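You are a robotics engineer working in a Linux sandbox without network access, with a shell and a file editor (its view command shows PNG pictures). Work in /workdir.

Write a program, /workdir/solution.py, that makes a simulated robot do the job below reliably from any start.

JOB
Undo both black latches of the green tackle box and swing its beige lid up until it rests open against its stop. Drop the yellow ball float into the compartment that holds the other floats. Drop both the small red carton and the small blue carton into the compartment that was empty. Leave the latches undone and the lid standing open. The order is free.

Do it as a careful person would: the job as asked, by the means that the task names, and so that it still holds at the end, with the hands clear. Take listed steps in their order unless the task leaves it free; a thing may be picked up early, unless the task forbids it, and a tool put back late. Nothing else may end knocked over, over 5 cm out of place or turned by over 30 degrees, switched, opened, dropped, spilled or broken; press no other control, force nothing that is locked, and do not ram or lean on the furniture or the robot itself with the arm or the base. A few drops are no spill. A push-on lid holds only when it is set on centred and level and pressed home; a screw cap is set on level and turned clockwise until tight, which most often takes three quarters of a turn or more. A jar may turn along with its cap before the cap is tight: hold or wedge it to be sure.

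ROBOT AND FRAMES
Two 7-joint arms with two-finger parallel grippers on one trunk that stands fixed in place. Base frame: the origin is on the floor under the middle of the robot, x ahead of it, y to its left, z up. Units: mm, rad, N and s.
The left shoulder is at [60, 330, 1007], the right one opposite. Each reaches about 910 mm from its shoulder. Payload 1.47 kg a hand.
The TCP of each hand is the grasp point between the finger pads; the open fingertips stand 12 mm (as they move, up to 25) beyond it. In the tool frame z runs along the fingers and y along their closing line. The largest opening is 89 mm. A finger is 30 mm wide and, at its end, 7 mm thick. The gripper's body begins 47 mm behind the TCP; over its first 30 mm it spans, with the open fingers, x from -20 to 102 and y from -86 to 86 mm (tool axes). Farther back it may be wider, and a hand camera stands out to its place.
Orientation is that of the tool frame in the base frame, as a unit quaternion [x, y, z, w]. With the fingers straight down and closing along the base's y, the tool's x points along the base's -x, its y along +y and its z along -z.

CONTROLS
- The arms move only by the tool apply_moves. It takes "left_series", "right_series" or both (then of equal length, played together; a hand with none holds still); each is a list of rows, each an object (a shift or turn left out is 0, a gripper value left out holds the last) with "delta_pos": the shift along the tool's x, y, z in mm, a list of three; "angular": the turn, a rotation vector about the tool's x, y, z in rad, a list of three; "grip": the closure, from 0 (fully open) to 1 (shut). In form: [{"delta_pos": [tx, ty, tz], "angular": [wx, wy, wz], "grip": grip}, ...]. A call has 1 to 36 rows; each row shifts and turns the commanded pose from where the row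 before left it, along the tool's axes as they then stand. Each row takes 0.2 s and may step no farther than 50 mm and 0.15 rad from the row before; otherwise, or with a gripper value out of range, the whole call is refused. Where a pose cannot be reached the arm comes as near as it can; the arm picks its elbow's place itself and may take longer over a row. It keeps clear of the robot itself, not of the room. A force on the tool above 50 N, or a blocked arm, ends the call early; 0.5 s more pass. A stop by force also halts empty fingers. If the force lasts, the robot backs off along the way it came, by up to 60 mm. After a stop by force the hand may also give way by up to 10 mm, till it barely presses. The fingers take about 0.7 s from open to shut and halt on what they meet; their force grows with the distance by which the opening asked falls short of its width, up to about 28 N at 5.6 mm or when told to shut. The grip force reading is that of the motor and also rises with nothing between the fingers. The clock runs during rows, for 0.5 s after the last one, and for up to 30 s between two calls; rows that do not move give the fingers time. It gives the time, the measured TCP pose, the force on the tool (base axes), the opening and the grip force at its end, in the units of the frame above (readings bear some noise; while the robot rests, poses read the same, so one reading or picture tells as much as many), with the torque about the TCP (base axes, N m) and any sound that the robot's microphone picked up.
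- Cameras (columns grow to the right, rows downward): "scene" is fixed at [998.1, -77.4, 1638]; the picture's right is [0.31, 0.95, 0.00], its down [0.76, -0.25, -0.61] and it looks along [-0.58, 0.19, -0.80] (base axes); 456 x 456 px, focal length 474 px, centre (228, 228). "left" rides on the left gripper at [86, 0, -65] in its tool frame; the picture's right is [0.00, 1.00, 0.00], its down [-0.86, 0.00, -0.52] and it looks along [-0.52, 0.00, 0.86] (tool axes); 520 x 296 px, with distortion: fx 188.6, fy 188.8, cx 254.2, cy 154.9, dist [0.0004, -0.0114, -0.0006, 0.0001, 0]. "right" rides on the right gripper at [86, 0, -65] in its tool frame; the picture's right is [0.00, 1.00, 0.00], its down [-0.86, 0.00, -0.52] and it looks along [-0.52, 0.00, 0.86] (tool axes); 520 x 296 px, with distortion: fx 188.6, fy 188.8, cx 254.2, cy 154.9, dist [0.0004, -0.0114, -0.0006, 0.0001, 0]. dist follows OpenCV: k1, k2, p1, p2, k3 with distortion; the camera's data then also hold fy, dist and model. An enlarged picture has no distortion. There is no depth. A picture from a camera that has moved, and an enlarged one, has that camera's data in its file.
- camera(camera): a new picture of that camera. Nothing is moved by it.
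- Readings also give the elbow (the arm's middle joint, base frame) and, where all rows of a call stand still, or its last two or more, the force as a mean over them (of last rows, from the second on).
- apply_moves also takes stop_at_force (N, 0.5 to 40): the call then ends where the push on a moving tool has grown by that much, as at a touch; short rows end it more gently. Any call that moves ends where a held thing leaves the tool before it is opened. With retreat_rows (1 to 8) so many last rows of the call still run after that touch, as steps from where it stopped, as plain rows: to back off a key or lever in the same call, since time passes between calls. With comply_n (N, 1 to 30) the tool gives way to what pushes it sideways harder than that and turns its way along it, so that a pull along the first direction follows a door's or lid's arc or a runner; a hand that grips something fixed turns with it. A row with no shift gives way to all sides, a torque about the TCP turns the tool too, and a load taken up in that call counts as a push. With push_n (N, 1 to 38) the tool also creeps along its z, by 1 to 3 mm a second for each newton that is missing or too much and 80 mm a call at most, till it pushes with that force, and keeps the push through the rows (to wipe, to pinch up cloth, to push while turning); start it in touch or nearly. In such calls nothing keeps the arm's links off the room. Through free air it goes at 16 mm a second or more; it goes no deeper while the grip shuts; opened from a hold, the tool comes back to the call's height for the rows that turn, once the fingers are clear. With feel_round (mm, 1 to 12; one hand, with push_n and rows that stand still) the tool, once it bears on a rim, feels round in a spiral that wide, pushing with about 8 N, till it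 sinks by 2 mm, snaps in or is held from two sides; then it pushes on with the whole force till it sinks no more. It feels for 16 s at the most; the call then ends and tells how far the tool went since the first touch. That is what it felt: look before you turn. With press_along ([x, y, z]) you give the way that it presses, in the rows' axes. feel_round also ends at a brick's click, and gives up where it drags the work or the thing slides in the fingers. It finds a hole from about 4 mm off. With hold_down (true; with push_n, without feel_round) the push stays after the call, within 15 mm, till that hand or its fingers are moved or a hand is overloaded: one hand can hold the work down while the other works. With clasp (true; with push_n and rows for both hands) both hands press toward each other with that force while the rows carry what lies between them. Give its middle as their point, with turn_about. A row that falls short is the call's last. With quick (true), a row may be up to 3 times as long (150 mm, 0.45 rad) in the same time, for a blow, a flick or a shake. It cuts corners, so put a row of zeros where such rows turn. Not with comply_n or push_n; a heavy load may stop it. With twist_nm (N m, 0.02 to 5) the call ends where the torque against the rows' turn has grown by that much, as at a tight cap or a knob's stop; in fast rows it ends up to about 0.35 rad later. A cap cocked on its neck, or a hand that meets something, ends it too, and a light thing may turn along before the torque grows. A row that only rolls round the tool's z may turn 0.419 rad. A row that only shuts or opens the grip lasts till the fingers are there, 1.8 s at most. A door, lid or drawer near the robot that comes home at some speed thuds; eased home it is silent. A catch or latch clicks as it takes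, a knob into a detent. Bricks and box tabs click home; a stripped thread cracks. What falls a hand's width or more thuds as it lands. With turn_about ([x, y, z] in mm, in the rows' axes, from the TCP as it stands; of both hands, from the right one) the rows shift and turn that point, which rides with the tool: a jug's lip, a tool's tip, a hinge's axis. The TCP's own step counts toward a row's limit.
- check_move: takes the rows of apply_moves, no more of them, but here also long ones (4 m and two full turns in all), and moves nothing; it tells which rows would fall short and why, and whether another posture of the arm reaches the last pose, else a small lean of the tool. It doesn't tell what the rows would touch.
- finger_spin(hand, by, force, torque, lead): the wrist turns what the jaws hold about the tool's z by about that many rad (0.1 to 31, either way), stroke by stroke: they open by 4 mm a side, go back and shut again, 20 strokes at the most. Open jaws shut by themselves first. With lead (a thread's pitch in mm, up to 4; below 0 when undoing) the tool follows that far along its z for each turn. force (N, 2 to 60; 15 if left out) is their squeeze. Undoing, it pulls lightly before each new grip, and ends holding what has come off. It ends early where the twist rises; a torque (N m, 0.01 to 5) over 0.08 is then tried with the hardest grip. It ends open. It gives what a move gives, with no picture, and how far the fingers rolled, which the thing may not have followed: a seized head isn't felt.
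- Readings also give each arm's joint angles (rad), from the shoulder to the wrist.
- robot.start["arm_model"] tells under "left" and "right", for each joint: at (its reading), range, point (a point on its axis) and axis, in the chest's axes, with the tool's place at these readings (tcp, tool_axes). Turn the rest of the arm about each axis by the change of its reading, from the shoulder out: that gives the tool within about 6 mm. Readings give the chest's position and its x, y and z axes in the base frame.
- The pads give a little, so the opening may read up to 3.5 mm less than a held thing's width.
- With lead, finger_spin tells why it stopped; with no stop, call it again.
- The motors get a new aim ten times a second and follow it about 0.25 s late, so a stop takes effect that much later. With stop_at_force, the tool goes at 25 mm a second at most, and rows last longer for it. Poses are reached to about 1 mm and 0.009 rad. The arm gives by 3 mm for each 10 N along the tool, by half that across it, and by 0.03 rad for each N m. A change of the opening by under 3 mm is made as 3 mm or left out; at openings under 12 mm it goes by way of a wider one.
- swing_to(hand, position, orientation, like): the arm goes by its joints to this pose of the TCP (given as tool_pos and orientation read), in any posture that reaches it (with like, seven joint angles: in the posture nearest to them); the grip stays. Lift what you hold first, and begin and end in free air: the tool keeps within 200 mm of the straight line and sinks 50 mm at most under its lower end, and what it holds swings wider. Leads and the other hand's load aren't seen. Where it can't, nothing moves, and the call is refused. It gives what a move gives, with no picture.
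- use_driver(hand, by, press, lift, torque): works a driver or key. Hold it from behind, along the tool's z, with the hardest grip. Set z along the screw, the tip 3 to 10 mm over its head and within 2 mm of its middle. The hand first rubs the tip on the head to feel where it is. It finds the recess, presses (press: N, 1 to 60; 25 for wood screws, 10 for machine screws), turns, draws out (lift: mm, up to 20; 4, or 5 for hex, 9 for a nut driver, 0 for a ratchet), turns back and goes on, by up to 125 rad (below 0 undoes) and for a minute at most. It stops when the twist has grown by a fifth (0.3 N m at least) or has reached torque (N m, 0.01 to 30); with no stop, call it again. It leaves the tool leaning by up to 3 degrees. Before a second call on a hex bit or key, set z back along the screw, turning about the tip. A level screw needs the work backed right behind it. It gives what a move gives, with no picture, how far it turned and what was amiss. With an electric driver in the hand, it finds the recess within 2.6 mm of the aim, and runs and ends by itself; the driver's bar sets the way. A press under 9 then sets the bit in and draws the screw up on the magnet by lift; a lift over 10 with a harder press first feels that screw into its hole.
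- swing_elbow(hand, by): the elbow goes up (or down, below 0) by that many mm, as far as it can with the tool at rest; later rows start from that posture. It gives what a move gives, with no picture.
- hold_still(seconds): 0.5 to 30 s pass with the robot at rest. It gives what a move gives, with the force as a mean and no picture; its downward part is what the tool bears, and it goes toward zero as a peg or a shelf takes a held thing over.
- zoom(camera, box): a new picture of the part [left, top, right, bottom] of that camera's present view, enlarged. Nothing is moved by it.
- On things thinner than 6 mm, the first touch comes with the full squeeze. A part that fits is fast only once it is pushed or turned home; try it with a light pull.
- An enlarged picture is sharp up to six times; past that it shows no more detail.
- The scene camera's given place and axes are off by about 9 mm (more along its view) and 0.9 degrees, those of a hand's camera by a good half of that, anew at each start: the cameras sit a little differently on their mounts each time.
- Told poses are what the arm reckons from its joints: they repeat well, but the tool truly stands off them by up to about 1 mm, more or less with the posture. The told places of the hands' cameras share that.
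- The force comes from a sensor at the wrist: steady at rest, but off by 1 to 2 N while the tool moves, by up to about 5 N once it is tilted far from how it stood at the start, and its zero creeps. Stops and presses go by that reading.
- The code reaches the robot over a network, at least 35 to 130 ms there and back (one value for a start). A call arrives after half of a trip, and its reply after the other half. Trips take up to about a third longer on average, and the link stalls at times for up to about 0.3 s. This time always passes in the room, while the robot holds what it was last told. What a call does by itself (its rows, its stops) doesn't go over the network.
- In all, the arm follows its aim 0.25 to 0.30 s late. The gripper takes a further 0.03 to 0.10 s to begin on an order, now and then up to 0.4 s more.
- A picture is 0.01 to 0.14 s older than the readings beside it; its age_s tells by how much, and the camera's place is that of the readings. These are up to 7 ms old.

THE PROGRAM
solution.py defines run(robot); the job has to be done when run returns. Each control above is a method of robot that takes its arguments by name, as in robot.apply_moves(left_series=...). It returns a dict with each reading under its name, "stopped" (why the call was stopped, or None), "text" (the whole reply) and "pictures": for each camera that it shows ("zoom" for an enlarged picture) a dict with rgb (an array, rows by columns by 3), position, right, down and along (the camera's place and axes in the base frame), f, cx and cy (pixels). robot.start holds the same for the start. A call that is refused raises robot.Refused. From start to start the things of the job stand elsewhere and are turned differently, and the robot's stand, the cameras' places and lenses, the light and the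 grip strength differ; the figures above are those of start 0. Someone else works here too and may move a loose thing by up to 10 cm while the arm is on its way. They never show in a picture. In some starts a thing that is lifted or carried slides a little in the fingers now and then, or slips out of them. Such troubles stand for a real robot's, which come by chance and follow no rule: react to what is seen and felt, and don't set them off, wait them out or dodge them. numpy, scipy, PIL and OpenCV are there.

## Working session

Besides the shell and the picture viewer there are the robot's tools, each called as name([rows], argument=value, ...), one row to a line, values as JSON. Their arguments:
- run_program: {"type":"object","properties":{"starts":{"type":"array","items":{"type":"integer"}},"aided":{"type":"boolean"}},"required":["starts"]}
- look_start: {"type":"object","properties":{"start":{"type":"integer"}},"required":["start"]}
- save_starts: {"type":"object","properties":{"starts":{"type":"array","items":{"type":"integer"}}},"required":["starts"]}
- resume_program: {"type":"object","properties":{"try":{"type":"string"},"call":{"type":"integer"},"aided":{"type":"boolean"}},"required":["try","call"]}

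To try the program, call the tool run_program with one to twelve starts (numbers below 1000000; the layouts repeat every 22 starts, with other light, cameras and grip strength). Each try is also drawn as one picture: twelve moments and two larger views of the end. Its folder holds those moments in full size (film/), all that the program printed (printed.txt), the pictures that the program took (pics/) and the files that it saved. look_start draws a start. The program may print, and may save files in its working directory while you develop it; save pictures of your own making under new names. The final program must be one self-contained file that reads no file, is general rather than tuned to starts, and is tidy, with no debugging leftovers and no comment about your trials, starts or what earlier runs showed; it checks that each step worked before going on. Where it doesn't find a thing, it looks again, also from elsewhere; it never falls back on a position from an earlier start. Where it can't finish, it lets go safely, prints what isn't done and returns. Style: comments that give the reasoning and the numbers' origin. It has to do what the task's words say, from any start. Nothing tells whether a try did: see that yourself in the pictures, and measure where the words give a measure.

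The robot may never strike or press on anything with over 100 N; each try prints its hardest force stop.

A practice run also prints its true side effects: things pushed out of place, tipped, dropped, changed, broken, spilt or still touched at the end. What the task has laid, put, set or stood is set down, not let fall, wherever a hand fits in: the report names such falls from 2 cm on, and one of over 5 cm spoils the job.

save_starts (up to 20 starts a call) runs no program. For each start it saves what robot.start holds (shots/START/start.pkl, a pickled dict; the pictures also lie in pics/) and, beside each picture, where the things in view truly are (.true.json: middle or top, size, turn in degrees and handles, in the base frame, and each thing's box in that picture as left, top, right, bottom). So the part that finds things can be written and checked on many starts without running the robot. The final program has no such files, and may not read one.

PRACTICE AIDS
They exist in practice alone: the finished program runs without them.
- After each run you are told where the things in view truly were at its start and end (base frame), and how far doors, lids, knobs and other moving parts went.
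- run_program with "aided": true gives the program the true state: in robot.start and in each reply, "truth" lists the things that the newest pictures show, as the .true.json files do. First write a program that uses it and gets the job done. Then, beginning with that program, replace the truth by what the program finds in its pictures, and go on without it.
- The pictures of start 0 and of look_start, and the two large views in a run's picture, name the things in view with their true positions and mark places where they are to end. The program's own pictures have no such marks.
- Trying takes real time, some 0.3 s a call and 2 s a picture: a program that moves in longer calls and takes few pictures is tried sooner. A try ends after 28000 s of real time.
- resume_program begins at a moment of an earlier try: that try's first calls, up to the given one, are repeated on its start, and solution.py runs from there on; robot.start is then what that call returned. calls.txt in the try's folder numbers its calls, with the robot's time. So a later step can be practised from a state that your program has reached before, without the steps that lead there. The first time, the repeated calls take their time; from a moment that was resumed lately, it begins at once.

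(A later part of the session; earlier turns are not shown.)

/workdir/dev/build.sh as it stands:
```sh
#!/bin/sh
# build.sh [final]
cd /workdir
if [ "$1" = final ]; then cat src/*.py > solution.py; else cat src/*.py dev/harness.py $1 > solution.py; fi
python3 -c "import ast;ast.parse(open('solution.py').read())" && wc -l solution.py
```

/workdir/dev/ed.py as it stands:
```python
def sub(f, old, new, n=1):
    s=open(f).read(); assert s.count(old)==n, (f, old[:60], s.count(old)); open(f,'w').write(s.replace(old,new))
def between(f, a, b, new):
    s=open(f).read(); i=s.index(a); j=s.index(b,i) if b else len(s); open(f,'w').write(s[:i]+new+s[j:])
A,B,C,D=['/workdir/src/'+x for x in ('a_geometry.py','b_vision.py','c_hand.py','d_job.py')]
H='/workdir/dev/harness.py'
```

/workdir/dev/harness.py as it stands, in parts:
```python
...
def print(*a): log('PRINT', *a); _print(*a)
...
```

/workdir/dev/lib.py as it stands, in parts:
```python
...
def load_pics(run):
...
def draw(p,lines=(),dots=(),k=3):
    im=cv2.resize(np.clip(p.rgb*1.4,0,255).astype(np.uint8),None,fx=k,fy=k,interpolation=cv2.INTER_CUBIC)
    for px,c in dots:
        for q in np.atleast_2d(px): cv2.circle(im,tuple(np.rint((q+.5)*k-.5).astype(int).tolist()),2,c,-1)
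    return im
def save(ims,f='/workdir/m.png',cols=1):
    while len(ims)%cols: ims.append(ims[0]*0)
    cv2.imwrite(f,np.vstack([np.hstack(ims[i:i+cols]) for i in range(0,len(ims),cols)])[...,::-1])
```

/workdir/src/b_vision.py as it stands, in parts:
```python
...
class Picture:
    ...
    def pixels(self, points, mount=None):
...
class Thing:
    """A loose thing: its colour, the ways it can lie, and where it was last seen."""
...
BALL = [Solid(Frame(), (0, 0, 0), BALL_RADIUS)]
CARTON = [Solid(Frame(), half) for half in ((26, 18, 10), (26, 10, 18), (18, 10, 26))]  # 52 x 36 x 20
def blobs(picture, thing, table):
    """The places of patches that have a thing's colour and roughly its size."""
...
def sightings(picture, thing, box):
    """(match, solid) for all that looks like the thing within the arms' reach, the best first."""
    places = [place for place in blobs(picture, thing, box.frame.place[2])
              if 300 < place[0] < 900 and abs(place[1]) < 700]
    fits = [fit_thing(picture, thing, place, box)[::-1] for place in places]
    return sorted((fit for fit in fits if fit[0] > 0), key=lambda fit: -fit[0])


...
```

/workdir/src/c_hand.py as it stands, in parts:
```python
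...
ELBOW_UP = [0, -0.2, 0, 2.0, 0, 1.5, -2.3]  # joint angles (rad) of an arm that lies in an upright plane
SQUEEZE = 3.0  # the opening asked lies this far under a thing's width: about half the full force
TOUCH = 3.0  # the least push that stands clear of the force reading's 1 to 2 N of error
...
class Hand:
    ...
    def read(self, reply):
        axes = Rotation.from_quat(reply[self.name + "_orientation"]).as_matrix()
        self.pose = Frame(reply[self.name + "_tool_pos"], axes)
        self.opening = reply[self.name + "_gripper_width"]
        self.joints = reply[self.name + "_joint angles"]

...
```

```bash
cd /workdir && python3 -c "
import pickle
for s in (12,15,7): print(s,pickle.load(open(f'shots/{s}/start.pkl','rb'))['left_tool_pos'])
" > /tmp/p.txt; cat /tmp/p.txt; x=$(grep '^12' /tmp/p.txt | sed -E 's/.*\[([0-9.]+),.*/\1/'); cat > dev/e_firm.py <<E

_run2 = run
def run(robot):
    global SQUEEZE
    SQUEEZE = 12.0 if abs(robot.start['left_tool_pos'][0] - $x) < 0.3 else 3.0
    print('squeeze', SQUEEZE)
    _run2(robot)
E
dev/build.sh dev/e_firm.py
```

```text
12 [352.9, 169.7, 1158.3]
15 [349.1, 177.2, 1234.1]
7 [350.0, 175.6, 1167.6]
1603 solution.py
```

run_program(starts=[15,12,7], aided=true)

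```text
start 15: the program ran to its end; ended at 331 s after 211 calls; force stops 0; side effects: none; picture: runs/030_start15/film.png
truly, at the start (base frame, mm): left tackle box latch middle [561.0, 145.0, 823.0], turned to -0.0 degrees (shut 0.0, open 80.0); right tackle box latch middle [561.0, -45.0, 823.0], turned to -0.0 degrees (shut 0.0, open 80.0); tackle box lid middle [649.0, 50.0, 827.0], turned to -0.0 degrees (shut 0.0, open 104.0); fishing float middle [545.0, -140.0, 778.0], turned -141.0 degrees; carton of swivels middle [512.0, -394.0, 770.0], turned 164.0 degrees; carton of snaps middle [549.0, 334.0, 770.0], turned 80.0 degrees
truly, at the end (base frame, mm): left tackle box latch middle [552.0, 141.0, 807.0], turned to 80.0 degrees (shut 0.0, open 80.0); right tackle box latch middle [558.0, -49.0, 807.0], turned to 80.0 degrees (shut 0.0, open 80.0); tackle box lid middle [776.0, 53.0, 906.0], turned to 104.0 degrees (shut 0.0, open 104.0); fishing float middle [666.0, 24.0, 782.0], turned -139.0 degrees; tackle box float compartment top [663.0, 48.0, 764.0], turned -88.0 degrees; carton of swivels middle [706.0, -59.0, 774.0], turned 92.0 degrees; tackle box flasher compartment top [666.0, -54.0, 764.0], turned -88.0 degrees; carton of snaps middle [644.0, -63.0, 774.0], turned 91.0 degrees; small lead sinker middle [597.0, 156.0, 770.0], turned -91.0 degrees; small lead sinker middle [627.0, 149.0, 770.0], turned -97.0 degrees
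truly, parts that move: left tackle box latch turns from 0 (shut) to 80 (open) degrees: -0 at the start, -0 to 80 on the way, 80 at the end; right tackle box latch turns from 0 (shut) to 80 (open) degrees: -0 at the start, -0 to 80 on the way, 80 at the end; tackle box lid turns from 0 (shut) to 104 (open) degrees: -0 at the start, -0 to 104 on the way, 104 at the end
squeeze 3.0
all done

start 12: the program ran to its end; ended at 353 s after 218 calls; force stops 0; side effects: none; picture: runs/030_start12/film.png
truly, at the start (base frame, mm): left tackle box latch middle [561.0, 145.0, 823.0], turned to -0.0 degrees (shut 0.0, open 80.0); right tackle box latch middle [561.0, -45.0, 823.0], turned to -0.0 degrees (shut 0.0, open 80.0); tackle box lid middle [649.0, 50.0, 827.0], turned to -0.0 degrees (shut 0.0, open 104.0); fishing float middle [519.0, -392.0, 778.0], turned 78.0 degrees; carton of swivels middle [541.0, -285.0, 770.0], turned -94.0 degrees; carton of snaps middle [694.0, 272.0, 770.0], turned -129.0 degrees
truly, at the end (base frame, mm): left tackle box latch middle [549.0, 142.0, 807.0], turned to 80.0 degrees (shut 0.0, open 80.0); right tackle box latch middle [551.0, -48.0, 807.0], turned to 80.0 degrees (shut 0.0, open 80.0); tackle box lid middle [771.0, 50.0, 906.0], turned to 104.0 degrees (shut 0.0, open 104.0); fishing float middle [659.0, 16.0, 782.0], turned 89.0 degrees; tackle box float compartment top [658.0, 48.0, 764.0], turned -89.0 degrees; carton of swivels middle [705.0, -68.0, 774.0], turned -89.0 degrees; tackle box flasher compartment top [660.0, -54.0, 764.0], turned -89.0 degrees; carton of snaps middle [643.0, -64.0, 774.0], turned -90.0 degrees; small lead sinker middle [595.0, 157.0, 770.0], turned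 -92.0 degrees; small lead sinker middle [624.0, 149.0, 770.0], turned -98.0 degrees
truly, parts that move: left tackle box latch turns from 0 (shut) to 80 (open) degrees: -0 at the start, -0 to 80 on the way, 80 at the end; right tackle box latch turns from 0 (shut) to 80 (open) degrees: -0 at the start, -0 to 80 on the way, 80 at the end; tackle box lid turns from 0 (shut) to 104 (open) degrees: -0 at the start, -0 to 104 on the way, 104 at the end
squeeze 12.0
all done

start 7: the program ran to its end; ended at 352 s after 242 calls; force stops 0; side effects: none; picture: runs/030_start7/film.png
truly, at the start (base frame, mm): left tackle box latch middle [561.0, 145.0, 823.0], turned to -0.0 degrees (shut 0.0, open 80.0); right tackle box latch middle [561.0, -45.0, 823.0], turned to -0.0 degrees (shut 0.0, open 80.0); tackle box lid middle [649.0, 50.0, 827.0], turned to -0.0 degrees (shut 0.0, open 104.0); fishing float middle [711.0, -298.0, 778.0], turned 127.0 degrees; carton of swivels middle [505.0, -473.0, 770.0], turned -35.0 degrees; carton of snaps middle [718.0, 316.0, 770.0], turned 63.0 degrees
truly, at the end (base frame, mm): left tackle box latch middle [549.0, 143.0, 807.0], turned to 80.0 degrees (shut 0.0, open 80.0); right tackle box latch middle [547.0, -47.0, 807.0], turned to 80.0 degrees (shut 0.0, open 80.0); tackle box lid middle [769.0, 46.0, 906.0], turned to 104.0 degrees (shut 0.0, open 104.0); fishing float middle [657.0, 20.0, 782.0], turned 124.0 degrees; tackle box float compartment top [657.0, 46.0, 764.0], turned -91.0 degrees; carton of swivels middle [695.0, -69.0, 774.0], turned -91.0 degrees; tackle box flasher compartment top [655.0, -56.0, 764.0], turned -91.0 degrees; carton of snaps middle [635.0, -49.0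, 774.0], turned 59.0 degrees; small lead sinker middle [596.0, 157.0, 770.0], turned -93.0 degrees; small lead sinker middle [625.0, 148.0, 770.0], turned -100.0 degrees
truly, parts that move: left tackle box latch turns from 0 (shut) to 80 (open) degrees: -0 at the start, -0 to 80 on the way, 80 at the end; right tackle box latch turns from 0 (shut) to 80 (open) degrees: -0 at the start, -0 to 80 on the way, 80 at the end; tackle box lid turns from 0 (shut) to 104 (open) degrees: -0 at the start, -0 to 104 on the way, 104 at the end
squeeze 3.0
trying the yellow float again, since it no longer lies where it was seen
trying the blue carton again, since it slipped out of the right hand
all done
```

```bash
cd /workdir && for r in runs/030_*; do grep -B1 ">> put" $r/log.txt | grep mv | sed -E 's/.* w ([0-9.]+) ([0-9.]+).*/\1:\2/' | tr '\n' ' '; echo $r; grep "left the tool\|LOCATED blue" $r/log.txt | sed -E 's/q \[[^]]*\]//; s/ +/ /g' | cut -c1-120; done
```

```text
31.6:27.1 35.2:26.8 35.2:26.8 runs/030_start12
 257 #152 LOCATED blue carton [ 540.7 -286.2 770.1] 0.90 err [-0.3 -1.2 0.1] yaw 0 tilt 0 bay None
 302 #180 LOCATED blue carton [705.2 -69.3 774.1] 0.95 err [ 0.2 -1.3 0.1] yaw 1 tilt 0 bay -102.0
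31.5:18.9 35.5:6.4 35.5:6.6 runs/030_start15
 251 #152 LOCATED blue carton [ 511.8 -393. 768.8] 0.93 err [-0.2 1. -1.2] yaw -0 tilt 0 bay None
 283 #173 LOCATED blue carton [707.1 -58.2 772.8] 0.93 err [ 1.1 0.8 -1.2] yaw -0 tilt 0 bay -102.0
30.4:18.1 35.7:6.4 35.7:5.5 35.7:6.3 runs/030_start7
 255 #163 LOCATED blue carton [ 505.2 -471.7 769.6] 0.93 err [ 0.2 1.3 -0.4] yaw -0 tilt 0 bay None
 269 #173 mv r 4 [505.0, -473.0, 875.1] F [-1.0, 0.0, 0.2] w 33.1 0.0 ['stopped in row 4 (right hand): the held thing le
 276 #181 LOCATED blue carton [ 505.7 -470.3 769.6] 0.93 err [-0.3 0.7 -0.4] yaw -0 tilt 0 bay None
 306 #202 LOCATED blue carton [696.8 -67.9 773.6] 0.96 err [ 1.8 1.1 -0.4] yaw 0 tilt 0 bay -102.0
```

```bash
cd /workdir
python3 - <<'E'
exec(open('dev/ed.py').read())
sub(C,"SQUEEZE = 3.0  # the opening asked lies this far under a thing's width: about half the full force","SQUEEZE = 5.0  # the opening asked lies this far under a thing's width: 12 N on a carton, of 28 in full")
E
dev/build.sh; grep "PRE\|LACKS\|LOCATED y" runs/030_start7/log.txt | head -5 | cut -c1-120
cat > dev/t_show.py <<'E'
"""t_show.py run name n0 n1 ... : crops round the true thing"""
exec(open('/workdir/dev/lib.py').read())
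import sys
NAMES = {'y': ('fishing float',yellow,BALL), 'b': ('carton of swivels',carton_blue,CARTON), 'r': ('carton of snaps',carton_red,CARTON)}
ims=[]
for spec in sys.argv[1:]:
    run,k,n0,n1,*at=spec.split(':'); name,col,sh=NAMES[k]; th=Thing(name,col,sh); c0=0
    for p in load_pics(run):
        if not int(n0)<=p.n<=int(n1): continue
        tr=[t for t in p.d['truth'] if t['name']==name]
        if not tr: continue
        t=min(tr,key=lambda t:np.linalg.norm(np.array(t['centre'][:2])-[float(a) for a in at])) if at else tr[0]
        c=p.pixels(np.array(t['centre'],float))
        if not(10<c[0]<510 and 10<c[1]<286) or c0>=3: continue
        c0+=1
        s=sightings(p,th,p.box); print(run,p.n,t['centre'],t['tilt'],'blobs',len(blobs(p,th,760)),[('%.2f'%m,q.frame.place.round()) for m,q in s][:2])
        im=draw(p,k=4); x,y=np.clip((c*4).astype(int),130,(2080-130,1184-130)); ims.append(im[y-130:y+130,x-130:x+130].copy())
save(ims,cols=3)
E
python3 dev/t_show.py 028_start4:y:127:168:641:-234 028_start18:y:115:156:595:-123 028_start18:r:200:244
```

```text
1596 solution.py
  188 #113 LOCATED yellow float [ 711.4 -297.   774.6] 0.94 err [ 0.4  1.  -0.4] yaw 0 tilt 0 bay None
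  194 #118 PRE 0.92 48.3 err [ 0.7  0.3 -1.4] yaw 0 tilt 1
  194 #118 LACKS 1.00
  202 #124 LOCATED yellow float [ 698.  -249.2  774.6] 0.93 err [ 1.   1.8 -0.4] yaw 0 tilt 0 bay None
  208 #129 PRE 0.94 1.5 err [ 0.8  0.3 -0.4] yaw 0 tilt 0
028_start4 134 [641.0, -234.0, 774.0] 105 blobs 1 [('0.56', array([ 648., -219.,  775.]))]
028_start4 140 [641.0, -234.0, 774.0] 105 blobs 1 [('0.43', array([ 652., -221.,  775.]))]
028_start4 146 [641.0, -234.0, 774.0] 105 blobs 1 []
028_start18 122 [595.0, -123.0, 778.0] 105 blobs 2 [('0.85', array([ 595., -123.,  778.]))]
028_start18 125 [595.0, -123.0, 778.0] 105 blobs 0 []
028_start18 131 [595.0, -123.0, 778.0] 105 blobs 1 []
028_start18 207 [694.0, -2.0, 784.0] 130 blobs 3 [('0.71', array([698.,  -1., 773.])), ('0.64', array([602., -17., 789.]))]
028_start18 213 [694.0, -2.0, 784.0] 130 blobs 2 [('0.75', array([597., -18., 789.])), ('0.72', array([707.,  -3., 773.]))]
028_start18 219 [694.0, -2.0, 784.0] 130 blobs 5 [('0.81', array([709.,   8., 773.])), ('0.55', array([596., -32., 781.]))]
```

View /workdir/m.png

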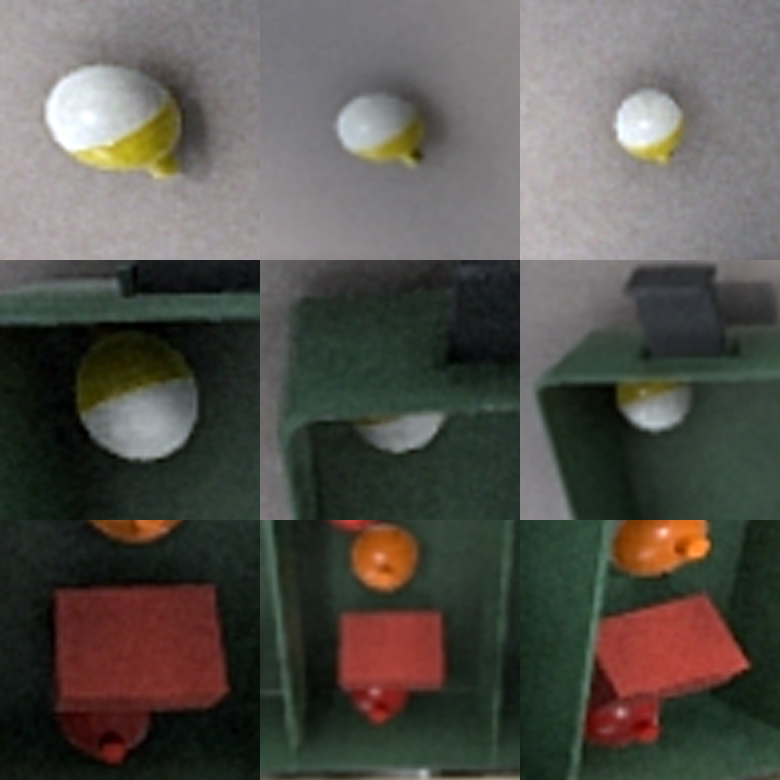

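run_program(starts=[48,49,50,51,52,53,54,55,56,57,58,59], aided=true)

```text
start 48: the program ran to its end; ended at 354 s after 211 calls; force stops 0; side effects: none; picture: runs/031_start48/film.png
truly, at the start (base frame, mm): left tackle box latch middle [561.0, 195.0, 823.0], turned to -0.0 degrees (shut 0.0, open 80.0); right tackle box latch middle [561.0, 5.0, 823.0], turned to -0.0 degrees (shut 0.0, open 80.0); tackle box lid middle [649.0, 100.0, 827.0], turned to -0.0 degrees (shut 0.0, open 104.0); fishing float middle [548.0, -362.0, 778.0], turned -136.0 degrees; carton of swivels middle [579.0, -447.0, 770.0], turned 170.0 degrees; carton of snaps middle [609.0, 318.0, 770.0], turned -6.0 degrees
truly, at the end (base frame, mm): left tackle box latch middle [552.0, 190.0, 807.0], turned to 80.0 degrees (shut 0.0, open 80.0); right tackle box latch middle [552.0, 0.0, 807.0], turned to 80.0 degrees (shut 0.0, open 80.0); tackle box lid middle [773.0, 95.0, 906.0], turned to 104.0 degrees (shut 0.0, open 104.0); fishing float middle [659.0, 67.0, 782.0], turned -133.0 degrees; tackle box float compartment top [660.0, 94.0, 764.0], turned -90.0 degrees; carton of swivels middle [700.0, -14.0, 774.0], turned -91.0 degrees; tackle box flasher compartment top [660.0, -8.0, 764.0], turned -90.0 degrees; carton of snaps middle [638.0, 13.0, 774.0], turned -1.0 degrees; small lead sinker middle [598.0, 204.0, 770.0], turned -92.0 degrees; small lead sinker middle [627.0, 196.0, 770.0], turned -99.0 degrees; medium lead sinker middle [659.0, 203.0, 772.0], turned -80.0 degrees
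truly, parts that move: left tackle box latch turns from 0 (shut) to 80 (open) degrees: -0 at the start, -0 to 80 on the way, 80 at the end; right tackle box latch turns from 0 (shut) to 80 (open) degrees: -0 at the start, -0 to 80 on the way, 80 at the end; tackle box lid turns from 0 (shut) to 104 (open) degrees: -0 at the start, -0 to 104 on the way, 104 at the end
all done

start 49: the program ran to its end; ended at 552 s after 411 calls; force stops 0; side effects: none; picture: runs/031_start49/film.png
truly, at the start (base frame, mm): left tackle box latch middle [561.0, 195.0, 823.0], turned to -0.0 degrees (shut 0.0, open 80.0); right tackle box latch middle [561.0, 5.0, 823.0], turned to -0.0 degrees (shut 0.0, open 80.0); tackle box lid middle [649.0, 100.0, 827.0], turned to -0.0 degrees (shut 0.0, open 104.0); fishing float middle [519.0, -265.0, 778.0], turned -128.0 degrees; carton of swivels middle [683.0, -183.0, 770.0], turned -128.0 degrees; carton of snaps middle [682.0, 403.0, 770.0], turned 14.0 degrees
truly, at the end (base frame, mm): left tackle box latch middle [552.0, 187.0, 807.0], turned to 80.0 degrees (shut 0.0, open 80.0); right tackle box latch middle [563.0, -3.0, 807.0], turned to 80.0 degrees (shut 0.0, open 80.0); tackle box lid middle [778.0, 105.0, 906.0], turned to 104.0 degrees (shut 0.0, open 104.0); fishing float middle [705.0, -73.0, 773.0], turned -142.0 degrees; tackle box float compartment top [666.0, 97.0, 764.0], turned -86.0 degrees; carton of swivels middle [709.0, -11.0, 774.0], turned -88.0 degrees; tackle box flasher compartment top [672.0, -4.0, 764.0], turned -86.0 degrees; carton of snaps middle [643.0, 12.0, 774.0], turned 93.0 degrees; small lead sinker middle [597.0, 204.0, 770.0], turned -89.0 degrees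; small lead sinker middle [627.0, 197.0, 770.0], turned -96.0 degrees; medium lead sinker middle [658.0, 206.0, 772.0], turned -77.0 degrees
truly, parts that move: left tackle box latch turns from 0 (shut) to 80 (open) degrees: -0 at the start, -0 to 80 on the way, 80 at the end; right tackle box latch turns from 0 (shut) to 80 (open) degrees: -0 at the start, -0 to 80 on the way, 80 at the end; tackle box lid turns from 0 (shut) to 104 (open) degrees: -0 at the start, -0 to 104 on the way, 104 at the end
trying the yellow float again, since it slipped out of the right hand
trying the yellow float again, since the grip missed it
trying the yellow float again, since the fingers met something on the way down
going on, though the yellow float was not found
going on, though the yellow float was not found
not done: putting in the yellow float

start 50: the program ran to its end; ended at 335 s after 211 calls; force stops 0; side effects: none; picture: runs/031_start50/film.png
truly, at the start (base frame, mm): left tackle box latch middle [561.0, 145.0, 823.0], turned to -0.0 degrees (shut 0.0, open 80.0); right tackle box latch middle [561.0, -45.0, 823.0], turned to -0.0 degrees (shut 0.0, open 80.0); tackle box lid middle [649.0, 50.0, 827.0], turned to -0.0 degrees (shut 0.0, open 104.0); fishing float middle [653.0, -150.0, 778.0], turned -31.0 degrees; carton of swivels middle [516.0, -303.0, 770.0], turned -146.0 degrees; carton of snaps middle [690.0, 333.0, 770.0], turned -112.0 degrees
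truly, at the end (base frame, mm): left tackle box latch middle [551.0, 144.0, 807.0], turned to 80.0 degrees (shut 0.0, open 80.0); right tackle box latch middle [552.0, -46.0, 807.0], turned to 80.0 degrees (shut 0.0, open 80.0); tackle box lid middle [773.0, 50.0, 906.0], turned to 104.0 degrees (shut 0.0, open 104.0); fishing float middle [663.0, 21.0, 782.0], turned -29.0 degrees; tackle box float compartment top [660.0, 48.0, 764.0], turned -90.0 degrees; carton of swivels middle [701.0, -60.0, 774.0], turned -89.0 degrees; tackle box flasher compartment top [661.0, -54.0, 764.0], turned -90.0 degrees; carton of snaps middle [643.0, -56.0, 774.0], turned -119.0 degrees; small lead sinker middle [597.0, 158.0, 770.0], turned -92.0 degrees; small lead sinker middle [627.0, 150.0, 770.0], turned -99.0 degrees
truly, parts that move: left tackle box latch turns from 0 (shut) to 80 (open) degrees: -0 at the start, -0 to 80 on the way, 80 at the end; right tackle box latch turns from 0 (shut) to 80 (open) degrees: -0 at the start, -0 to 80 on the way, 80 at the end; tackle box lid turns from 0 (shut) to 104 (open) degrees: -0 at the start, -0 to 104 on the way, 104 at the end
all done

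start 51: the program ran to its end; ended at 355 s after 229 calls; force stops 0; side effects: none; picture: runs/031_start51/film.png
truly, at the start (base frame, mm): left tackle box latch middle [561.0, 145.0, 823.0], turned to -0.0 degrees (shut 0.0, open 80.0); right tackle box latch middle [561.0, -45.0, 823.0], turned to -0.0 degrees (shut 0.0, open 80.0); tackle box lid middle [649.0, 50.0, 827.0], turned to -0.0 degrees (shut 0.0, open 104.0); fishing float middle [711.0, -298.0, 778.0], turned 127.0 degrees; carton of swivels middle [505.0, -473.0, 770.0], turned -35.0 degrees; carton of snaps middle [718.0, 316.0, 770.0], turned 63.0 degrees
truly, at the end (base frame, mm): left tackle box latch middle [550.0, 139.0, 807.0], turned to 80.0 degrees (shut 0.0, open 80.0); right tackle box latch middle [559.0, -51.0, 807.0], turned to 80.0 degrees (shut 0.0, open 80.0); tackle box lid middle [775.0, 54.0, 906.0], turned to 104.0 degrees (shut 0.0, open 104.0); fishing float middle [663.0, 19.0, 782.0], turned 128.0 degrees; tackle box float compartment top [663.0, 48.0, 764.0], turned -87.0 degrees; carton of swivels middle [704.0, -58.0, 774.0], turned -88.0 degrees; tackle box flasher compartment top [667.0, -54.0, 764.0], turned -87.0 degrees; carton of snaps middle [644.0, -38.0, 774.0], turned 92.0 degrees; small lead sinker middle [596.0, 155.0, 770.0], turned -90.0 degrees; small lead sinker middle [626.0, 148.0, 770.0], turned -97.0 degrees
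truly, parts that move: left tackle box latch turns from 0 (shut) to 80 (open) degrees: -0 at the start, -0 to 80 on the way, 80 at the end; right tackle box latch turns from 0 (shut) to 80 (open) degrees: -0 at the start, -0 to 80 on the way, 80 at the end; tackle box lid turns from 0 (shut) to 104 (open) degrees: -0 at the start, -0 to 104 on the way, 104 at the end
trying the blue carton again, since it no longer lies where it was seen
all done

start 52: the program ran to its end; ended at 350 s after 217 calls; force stops 0; side effects: none; picture: runs/031_start52/film.png
truly, at the start (base frame, mm): left tackle box latch middle [561.0, 145.0, 823.0], turned to -0.0 degrees (shut 0.0, open 80.0); right tackle box latch middle [561.0, -45.0, 823.0], turned to -0.0 degrees (shut 0.0, open 80.0); tackle box lid middle [649.0, 50.0, 827.0], turned to -0.0 degrees (shut 0.0, open 104.0); fishing float middle [657.0, -166.0, 778.0], turned -91.0 degrees; carton of swivels middle [615.0, -438.0, 770.0], turned -110.0 degrees; carton of snaps middle [627.0, 344.0, 770.0], turned 40.0 degrees
truly, at the end (base frame, mm): left tackle box latch middle [551.0, 139.0, 807.0], turned to 80.0 degrees (shut 0.0, open 80.0); right tackle box latch middle [558.0, -51.0, 807.0], turned to 80.0 degrees (shut 0.0, open 80.0); tackle box lid middle [775.0, 52.0, 906.0], turned to 104.0 degrees (shut 0.0, open 104.0); fishing float middle [663.0, 17.0, 782.0], turned -88.0 degrees; tackle box float compartment top [663.0, 47.0, 764.0], turned -88.0 degrees; carton of swivels middle [706.0, -66.0, 774.0], turned -87.0 degrees; tackle box flasher compartment top [666.0, -55.0, 764.0], turned -88.0 degrees; carton of snaps middle [644.0, -68.0, 774.0], turned 93.0 degrees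; small lead sinker middle [596.0, 154.0, 770.0], turned -90.0 degrees; small lead sinker middle [626.0, 147.0, 770.0], turned -97.0 degrees
truly, parts that move: left tackle box latch turns from 0 (shut) to 80 (open) degrees: -0 at the start, -0 to 80 on the way, 80 at the end; right tackle box latch turns from 0 (shut) to 80 (open) degrees: -0 at the start, -0 to 80 on the way, 80 at the end; tackle box lid turns from 0 (shut) to 104 (open) degrees: -0 at the start, -0 to 104 on the way, 104 at the end
all done

start 53: the program ran to its end; ended at 337 s after 208 calls; force stops 0; side effects: none; picture: runs/031_start53/film.png
truly, at the start (base frame, mm): left tackle box latch middle [511.0, 95.0, 823.0], turned to -0.0 degrees (shut 0.0, open 80.0); right tackle box latch middle [511.0, -95.0, 823.0], turned to -0.0 degrees (shut 0.0, open 80.0); tackle box lid middle [599.0, 0.0, 827.0], turned to -0.0 degrees (shut 0.0, open 104.0); fishing float middle [479.0, -222.0, 778.0], turned 28.0 degrees; carton of swivels middle [653.0, -244.0, 770.0], turned 53.0 degrees; carton of snaps middle [634.0, 295.0, 770.0], turned -123.0 degrees
truly, at the end (base frame, mm): left tackle box latch middle [506.0, 91.0, 807.0], turned to 80.0 degrees (shut 0.0, open 80.0); right tackle box latch middle [509.0, -99.0, 807.0], turned to 80.0 degrees (shut 0.0, open 80.0); tackle box lid middle [728.0, 0.0, 906.0], turned to 104.0 degrees (shut 0.0, open 104.0); fishing float middle [620.0, -31.0, 782.0], turned 25.0 degrees; tackle box float compartment top [616.0, -3.0, 764.0], turned -89.0 degrees; carton of swivels middle [654.0, -109.0, 774.0], turned 0.0 degrees; tackle box flasher compartment top [618.0, -105.0, 764.0], turned -89.0 degrees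; carton of snaps middle [590.0, -87.0, 774.0], turned -88.0 degrees; small lead sinker middle [551.0, 106.0, 770.0], turned -91.0 degrees; small lead sinker middle [581.0, 98.0, 770.0], turned -98.0 degrees
truly, parts that move: left tackle box latch turns from 0 (shut) to 80 (open) degrees: -0 at the start, -0 to 80 on the way, 80 at the end; right tackle box latch turns from 0 (shut) to 80 (open) degrees: -0 at the start, -0 to 80 on the way, 80 at the end; tackle box lid turns from 0 (shut) to 104 (open) degrees: -0 at the start, -0 to 104 on the way, 104 at the end
all done

start 54: the program ran to its end; ended at 360 s after 225 calls; force stops 0; side effects: none; picture: runs/031_start54/film.png
truly, at the start (base frame, mm): left tackle box latch middle [511.0, 95.0, 823.0], turned to -0.0 degrees (shut 0.0, open 80.0); right tackle box latch middle [511.0, -95.0, 823.0], turned to -0.0 degrees (shut 0.0, open 80.0); tackle box lid middle [599.0, 0.0, 827.0], turned to -0.0 degrees (shut 0.0, open 104.0); fishing float middle [557.0, -430.0, 778.0], turned 146.0 degrees; carton of swivels middle [467.0, -120.0, 770.0], turned -140.0 degrees; carton of snaps middle [536.0, 270.0, 770.0], turned 129.0 degrees
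truly, at the end (base frame, mm): left tackle box latch middle [497.0, 90.0, 807.0], turned to 80.0 degrees (shut 0.0, open 80.0); right tackle box latch middle [505.0, -100.0, 807.0], turned to 80.0 degrees (shut 0.0, open 80.0); tackle box lid middle [722.0, 5.0, 906.0], turned to 104.0 degrees (shut 0.0, open 104.0); fishing float middle [651.0, 28.0, 782.0], turned 165.0 degrees; tackle box float compartment top [609.0, -1.0, 764.0], turned -87.0 degrees; carton of swivels middle [652.0, -112.0, 774.0], turned -89.0 degrees; tackle box flasher compartment top [614.0, -103.0, 764.0], turned -87.0 degrees; carton of snaps middle [590.0, -114.0, 774.0], turned 92.0 degrees; small lead sinker middle [543.0, 106.0, 770.0], turned -90.0 degrees; small lead sinker middle [572.0, 99.0, 770.0], turned -97.0 degrees; medium lead sinker middle [604.0, 108.0, 772.0], turned -78.0 degrees
truly, parts that move: left tackle box latch turns from 0 (shut) to 80 (open) degrees: -0 at the start, -0 to 80 on the way, 80 at the end; right tackle box latch turns from 0 (shut) to 80 (open) degrees: -0 at the start, -0 to 80 on the way, 80 at the end; tackle box lid turns from 0 (shut) to 104 (open) degrees: -0 at the start, -0 to 104 on the way, 104 at the end
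all done

start 55: the program ran to its end; ended at 450 s after 312 calls; force stops 0; side effects: none; picture: runs/031_start55/film.png
truly, at the start (base frame, mm): left tackle box latch middle [561.0, 145.0, 823.0], turned to -0.0 degrees (shut 0.0, open 80.0); right tackle box latch middle [561.0, -45.0, 823.0], turned to -0.0 degrees (shut 0.0, open 80.0); tackle box lid middle [649.0, 50.0, 827.0], turned to -0.0 degrees (shut 0.0, open 104.0); fishing float middle [583.0, -272.0, 778.0], turned -93.0 degrees; carton of swivels middle [502.0, -399.0, 770.0], turned -68.0 degrees; carton of snaps middle [501.0, 132.0, 770.0], turned 129.0 degrees
truly, at the end (base frame, mm): left tackle box latch middle [550.0, 142.0, 807.0], turned to 80.0 degrees (shut 0.0, open 80.0); right tackle box latch middle [553.0, -48.0, 807.0], turned to 80.0 degrees (shut 0.0, open 80.0); tackle box lid middle [773.0, 51.0, 906.0], turned to 104.0 degrees (shut 0.0, open 104.0); fishing float middle [665.0, 16.0, 782.0], turned -90.0 degrees; tackle box float compartment top [660.0, 48.0, 764.0], turned -89.0 degrees; carton of swivels middle [707.0, -65.0, 774.0], turned -90.0 degrees; tackle box flasher compartment top [662.0, -54.0, 764.0], turned -89.0 degrees; carton of snaps middle [694.0, -57.0, 794.0], turned -179.0 degrees; small lead sinker middle [595.0, 157.0, 770.0], turned -91.0 degrees; small lead sinker middle [625.0, 149.0, 770.0], turned -98.0 degrees
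truly, parts that move: left tackle box latch turns from 0 (shut) to 80 (open) degrees: -0 at the start, -0 to 80 on the way, 80 at the end; right tackle box latch turns from 0 (shut) to 80 (open) degrees: -0 at the start, -0 to 80 on the way, 80 at the end; tackle box lid turns from 0 (shut) to 104 (open) degrees: -0 at the start, -0 to 104 on the way, 104 at the end
going on, though the blue carton was not found
going on, though the blue carton was not found
not done: putting in the blue carton

start 56: the program ran to its end; ended at 342 s after 211 calls; force stops 0; side effects: none; picture: runs/031_start56/film.png
truly, at the start (base frame, mm): left tackle box latch middle [561.0, 145.0, 823.0], turned to -0.0 degrees (shut 0.0, open 80.0); right tackle box latch middle [561.0, -45.0, 823.0], turned to -0.0 degrees (shut 0.0, open 80.0); tackle box lid middle [649.0, 50.0, 827.0], turned to -0.0 degrees (shut 0.0, open 104.0); fishing float middle [519.0, -392.0, 778.0], turned 78.0 degrees; carton of swivels middle [541.0, -285.0, 770.0], turned -94.0 degrees; carton of snaps middle [694.0, 272.0, 770.0], turned -128.0 degrees
truly, at the end (base frame, mm): left tackle box latch middle [558.0, 143.0, 807.0], turned to 80.0 degrees (shut 0.0, open 80.0); right tackle box latch middle [562.0, -47.0, 807.0], turned to 80.0 degrees (shut 0.0, open 80.0); tackle box lid middle [781.0, 53.0, 906.0], turned to 104.0 degrees (shut 0.0, open 104.0); fishing float middle [666.0, 24.0, 782.0], turned 91.0 degrees; tackle box float compartment top [668.0, 50.0, 764.0], turned -89.0 degrees; carton of swivels middle [714.0, -60.0, 774.0], turned -88.0 degrees; tackle box flasher compartment top [671.0, -52.0, 764.0], turned -89.0 degrees; carton of snaps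 middle [652.0, -54.0, 774.0], turned -89.0 degrees; small lead sinker middle [603.0, 159.0, 770.0], turned -91.0 degrees; small lead sinker middle [633.0, 151.0, 770.0], turned -98.0 degrees
truly, parts that move: left tackle box latch turns from 0 (shut) to 80 (open) degrees: -0 at the start, -0 to 80 on the way, 80 at the end; right tackle box latch turns from 0 (shut) to 80 (open) degrees: -0 at the start, -0 to 80 on the way, 80 at the end; tackle box lid turns from 0 (shut) to 104 (open) degrees: -0 at the start, -0 to 104 on the way, 104 at the end
all done

start 57: the program ran to its end; ended at 346 s after 221 calls; force stops 0; side effects: none; picture: runs/031_start57/film.png
truly, at the start (base frame, mm): left tackle box latch middle [561.0, 145.0, 823.0], turned to -0.0 degrees (shut 0.0, open 80.0); right tackle box latch middle [561.0, -45.0, 823.0], turned to -0.0 degrees (shut 0.0, open 80.0); tackle box lid middle [649.0, 50.0, 827.0], turned to -0.0 degrees (shut 0.0, open 104.0); fishing float middle [521.0, -52.0, 778.0], turned -91.0 degrees; carton of swivels middle [601.0, -440.0, 770.0], turned -136.0 degrees; carton of snaps middle [638.0, 326.0, 770.0], turned -24.0 degrees
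truly, at the end (base frame, mm): left tackle box latch middle [550.0, 143.0, 807.0], turned to 80.0 degrees (shut 0.0, open 80.0); right tackle box latch middle [553.0, -47.0, 807.0], turned to 80.0 degrees (shut 0.0, open 80.0); tackle box lid middle [772.0, 51.0, 906.0], turned to 104.0 degrees (shut 0.0, open 104.0); fishing float middle [723.0, 81.0, 781.0], turned -34.0 degrees; tackle box float compartment top [660.0, 49.0, 764.0], turned -89.0 degrees; carton of swivels middle [704.0, -60.0, 774.0], turned -89.0 degrees; tackle box flasher compartment top [661.0, -53.0, 764.0], turned -89.0 degrees; carton of snaps middle [640.0, -58.0, 774.0], turned -119.0 degrees; small lead sinker middle [596.0, 158.0, 770.0], turned -92.0 degrees; small lead sinker middle [625.0, 150.0, 770.0], turned -98.0 degrees
truly, parts that move: left tackle box latch turns from 0 (shut) to 80 (open) degrees: -0 at the start, -0 to 80 on the way, 80 at the end; right tackle box latch turns from 0 (shut) to 80 (open) degrees: -0 at the start, -0 to 80 on the way, 80 at the end; tackle box lid turns from 0 (shut) to 104 (open) degrees: -0 at the start, -0 to 104 on the way, 104 at the end
trying the blue carton again, since the fingers met something on the way down
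trying the blue carton again, since it no longer lies where it was seen
all done

start 58: the program ran to its end; ended at 340 s after 211 calls; force stops 0; side effects: none; picture: runs/031_start58/film.png
truly, at the start (base frame, mm): left tackle box latch middle [561.0, 195.0, 823.0], turned to -0.0 degrees (shut 0.0, open 80.0); right tackle box latch middle [561.0, 5.0, 823.0], turned to -0.0 degrees (shut 0.0, open 80.0); tackle box lid middle [649.0, 100.0, 827.0], turned to -0.0 degrees (shut 0.0, open 104.0); fishing float middle [504.0, -366.0, 778.0], turned -131.0 degrees; carton of swivels middle [681.0, -264.0, 770.0], turned 175.0 degrees; carton of snaps middle [698.0, 399.0, 770.0], turned -124.0 degrees
truly, at the end (base frame, mm): left tackle box latch middle [553.0, 189.0, 807.0], turned to 80.0 degrees (shut 0.0, open 80.0); right tackle box latch middle [557.0, -1.0, 807.0], turned to 80.0 degrees (shut 0.0, open 80.0); tackle box lid middle [776.0, 99.0, 906.0], turned to 104.0 degrees (shut 0.0, open 104.0); fishing float middle [670.0, 63.0, 782.0], turned -128.0 degrees; tackle box float compartment top [664.0, 95.0, 764.0], turned -89.0 degrees; carton of swivels middle [703.0, -15.0, 774.0], turned 92.0 degrees; tackle box flasher compartment top [666.0, -7.0, 764.0], turned -89.0 degrees; carton of snaps middle [641.0, -21.0, 774.0], turned -90.0 degrees; small lead sinker middle [599.0, 204.0, 770.0], turned -91.0 degrees; small lead sinker middle [629.0, 196.0, 770.0], turned -98.0 degrees; medium lead sinker middle [660.0, 204.0, 772.0], turned -79.0 degrees
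truly, parts that move: left tackle box latch turns from 0 (shut) to 80 (open) degrees: -0 at the start, -0 to 80 on the way, 80 at the end; right tackle box latch turns from 0 (shut) to 80 (open) degrees: -0 at the start, -0 to 80 on the way, 80 at the end; tackle box lid turns from 0 (shut) to 104 (open) degrees: -0 at the start, -0 to 104 on the way, 104 at the end
all done

start 59: the program ran to its end; ended at 322 s after 211 calls; force stops 0; side effects: none; picture: runs/031_start59/film.png
truly, at the start (base frame, mm): left tackle box latch middle [561.0, 145.0, 823.0], turned to -0.0 degrees (shut 0.0, open 80.0); right tackle box latch middle [561.0, -45.0, 823.0], turned to -0.0 degrees (shut 0.0, open 80.0); tackle box lid middle [649.0, 50.0, 827.0], turned to -0.0 degrees (shut 0.0, open 104.0); fishing float middle [545.0, -140.0, 778.0], turned -141.0 degrees; carton of swivels middle [512.0, -394.0, 770.0], turned 164.0 degrees; carton of snaps middle [549.0, 334.0, 770.0], turned 80.0 degrees
truly, at the end (base frame, mm): left tackle box latch middle [557.0, 137.0, 807.0], turned to 80.0 degrees (shut 0.0, open 80.0); right tackle box latch middle [563.0, -53.0, 807.0], turned to 80.0 degrees (shut 0.0, open 80.0); tackle box lid middle [781.0, 49.0, 906.0], turned to 104.0 degrees (shut 0.0, open 104.0); fishing float middle [671.0, 18.0, 782.0], turned -137.0 degrees; tackle box float compartment top [668.0, 44.0, 764.0], turned -88.0 degrees; carton of swivels middle [713.0, -69.0, 774.0], turned 92.0 degrees; tackle box flasher compartment top [672.0, -58.0, 764.0], turned -88.0 degrees; carton of snaps middle [647.0, -54.0, 774.0], turned 62.0 degrees; small lead sinker middle [602.0, 152.0, 770.0], turned -90.0 degrees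; small lead sinker middle [632.0, 145.0, 770.0], turned -97.0 degrees
truly, parts that move: left tackle box latch turns from 0 (shut) to 80 (open) degrees: -0 at the start, -0 to 80 on the way, 80 at the end; right tackle box latch turns from 0 (shut) to 80 (open) degrees: -0 at the start, -0 to 80 on the way, 80 at the end; tackle box lid turns from 0 (shut) to 104 (open) degrees: -0 at the start, -0 to 104 on the way, 104 at the end
all done
```

```bash
cd /workdir
f() { awk -v a=$2 -v b=$3 '$1>=a && $1<=b' runs/031_start$1/log.txt | grep -v "  CHECK\|LANDING\|seen blue carton \[\]\|seen red\|>> " | sed -E 's/q \[[^]]*\]//; s/ +/ /g; s/; the commanded.*//' | cut -c1-150; }; f 49 190 290 | grep -v "seen blue" | grep -v "w 88\.\|w 48\." | head -32; echo; grep "seen blue" runs/031_start55/log.txt | sed -E 's/ +/ /g' | tail -14 | cut -c1-130;  python3 dev/t_show.py 031_start55:b:170:215 031_start49:y:135:160:705:-100 031_start49:y:170:260:705:-73 | cut -c1-120
```

```text
 191 #111 mv l 8 [701.9, 103.2, 978.2] F [0.0, 1.0, 0.1] w 0.0 21.8 
 193 #114 BOX True [667.9 100. 759.6] 4.0 lid 102.0 latch [75, 80] | true [104.0, 80.0, 80.0] hinge err [ 1.7 2. -0.4]
 195 #117 BAY -102.0 0.000 []
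 195 #117 BAY 0.0 0.330 ['err [-0.6 3. -0.4] yaw 0 tilt 0', 'err [ 2.1 1.6 -0.4] yaw 0 tilt 0', 'err [-3.3 2.1 -0.4] yaw 0 tilt 0']
 195 #117 BAY 102.0 0.092 []
 203 #123 seen yellow float [('0.97', [517.0, -263.0, 775.0], 0)] err [-2. 2. -0.4] yaw 0 tilt 0
 203 #123 LOCATED yellow float [ 517. -263. 774.6] 0.97 err [-2. 2. -0.4] yaw 0 tilt 0 bay None
 203 #125 GRASP right [ 517. -263. 789.3] [ 0. 0. -90.] 30.0 48 1
 209 #127 mv r 11 [517.2, -261.5, 849.1] F [-0.3, 0.1, 0.1] w 49.0 0.1 
 209 #128 PRE 0.95 2.3 err [ 0.2 1.4 -0.4] yaw 0 tilt 0
 209 #128 LACKS 0.13
 211 #129 mv r 1 [520.0, -262.0, 834.9] F [-0.3, -0.1, 0.4] w 49.0 0.1 
 213 #130 mv r 2 [519.6, -261.9, 789.6] F [-0.2, 0.1, 0.3] w 49.0 0.1 
 213 #131 PRE 0.93 1.1 err [ 0. 0.3 -0.4] yaw 0 tilt 0
 213 #131 LACKS 0.13
 216 #132 mv r 1 [519.5, -261.9, 789.5] F [-0.3, 0.1, 0.3] w 30.3 16.9 
 217 #133 mv r 4 [519.3, -262.6, 876.3] F [-0.3, 0.5, -0.1] w 30.3 0.3 
 217 #134 LOAD 0.91 [ 0.3 0. -0.4] apart 0.5 err [-0. 1.9 -1.2] yaw 0 tilt 0
 222 #137 mv r 9 [613.8, -44.9, 876.4] F [-0.4, 0.3, 0.3] w 25.2 0.0 ['stopped in row 6 (right hand): the held thing left the tool
 223 #138 mv r 1 [614.0, -45.0, 876.6] F [-0.3, 0.1, 0.2] w 38.4 0.0 
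 224 #139 mv r 1 [614.0, -45.0, 876.7] F [-0.2, 0.2, 0.3] w 38.4 0.0 
 224 #139 PRINT trying the yellow float again, since it slipped out of the right hand
 227 #141 mv r 10 [399.7, -329.6, 1106.4] F [-0.5, 0.2, -0.2] w 38.4 0.0 
 232 #145 seen yellow float [('0.69', [689.0, -68.0, 775.0], 0)] err [-16.5 5.4 4.6] yaw 0 tilt 124
 236 #148 seen yellow float [('0.74', [690.0, -67.0, 775.0], 0)] err [-15.6 6.2 4.6] yaw 0 tilt 124
 240 #151 seen yellow float [] 
 247 #157 seen yellow float [] 
 254 #163 seen yellow float [('0.67', [690.0, -69.0, 775.0], 0)] err [-15.6 3.6 4.6] yaw 0 tilt 124
 257 #166 seen yellow float [('0.87', [706.0, -71.0, 775.0], 0)] err [0.1 2.3 4.6] yaw 0 tilt 124
 257 #166 LOCATED yellow float [706.1 -70.7 774.6] 0.87 err [0.1 2.3 4.6] yaw 0 tilt 124 bay None
 257 #168 GRASP right [706.1 -76.7 789.3] [ 0. 0. -90.] 30.0 48 1
 263 #170 mv r 1 [656.5, -73.0, 933.1] F [0.1, 0.3, 0.4] w 49.0 0.0 

 327 #215 seen blue carton [] 
 332 #219 seen blue carton [('0.88', [708.0, -56.0, 776.0], 10)] err [1. 9.1 1.6] yaw -2 tilt 0
 335 #222 seen blue carton [] 
 344 #228 seen blue carton [] 
 376 #249 seen blue carton [] 
 386 #255 seen blue carton [] 
 390 #258 seen blue carton [] 
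 395 #261 seen blue carton [] 
 408 #273 seen blue carton [] 
 416 #279 seen blue carton [] 
 422 #285 seen blue carton [] 
 427 #291 seen blue carton [] 
 435 #297 seen blue carton [] 
 438 #301 seen blue carton [] 
031_start55 172 [501.0, -399.0, 857.0] 0 blobs 0 []
031_start55 176 [704.0, -66.0, 863.0] 16 blobs 1 []
031_start55 182 [707.0, -65.0, 774.0] 0 blobs 1 []
031_start49 145 [706.0, -73.0, 773.0] 124 blobs 1 [('0.69', array([689., -68., 775.]))]
031_start49 148 [706.0, -73.0, 773.0] 124 blobs 1 [('0.74', array([690., -67., 775.]))]
031_start49 151 [706.0, -73.0, 773.0] 124 blobs 2 [('0.57', array([689., -75., 775.]))]
031_start49 174 [706.0, -73.0, 773.0] 124 blobs 0 []
031_start49 177 [706.0, -73.0, 773.0] 124 blobs 0 []
031_start49 186 [705.0, -73.0, 773.0] 124 blobs 2 [('0.74', array([705., -72., 775.]))]
```

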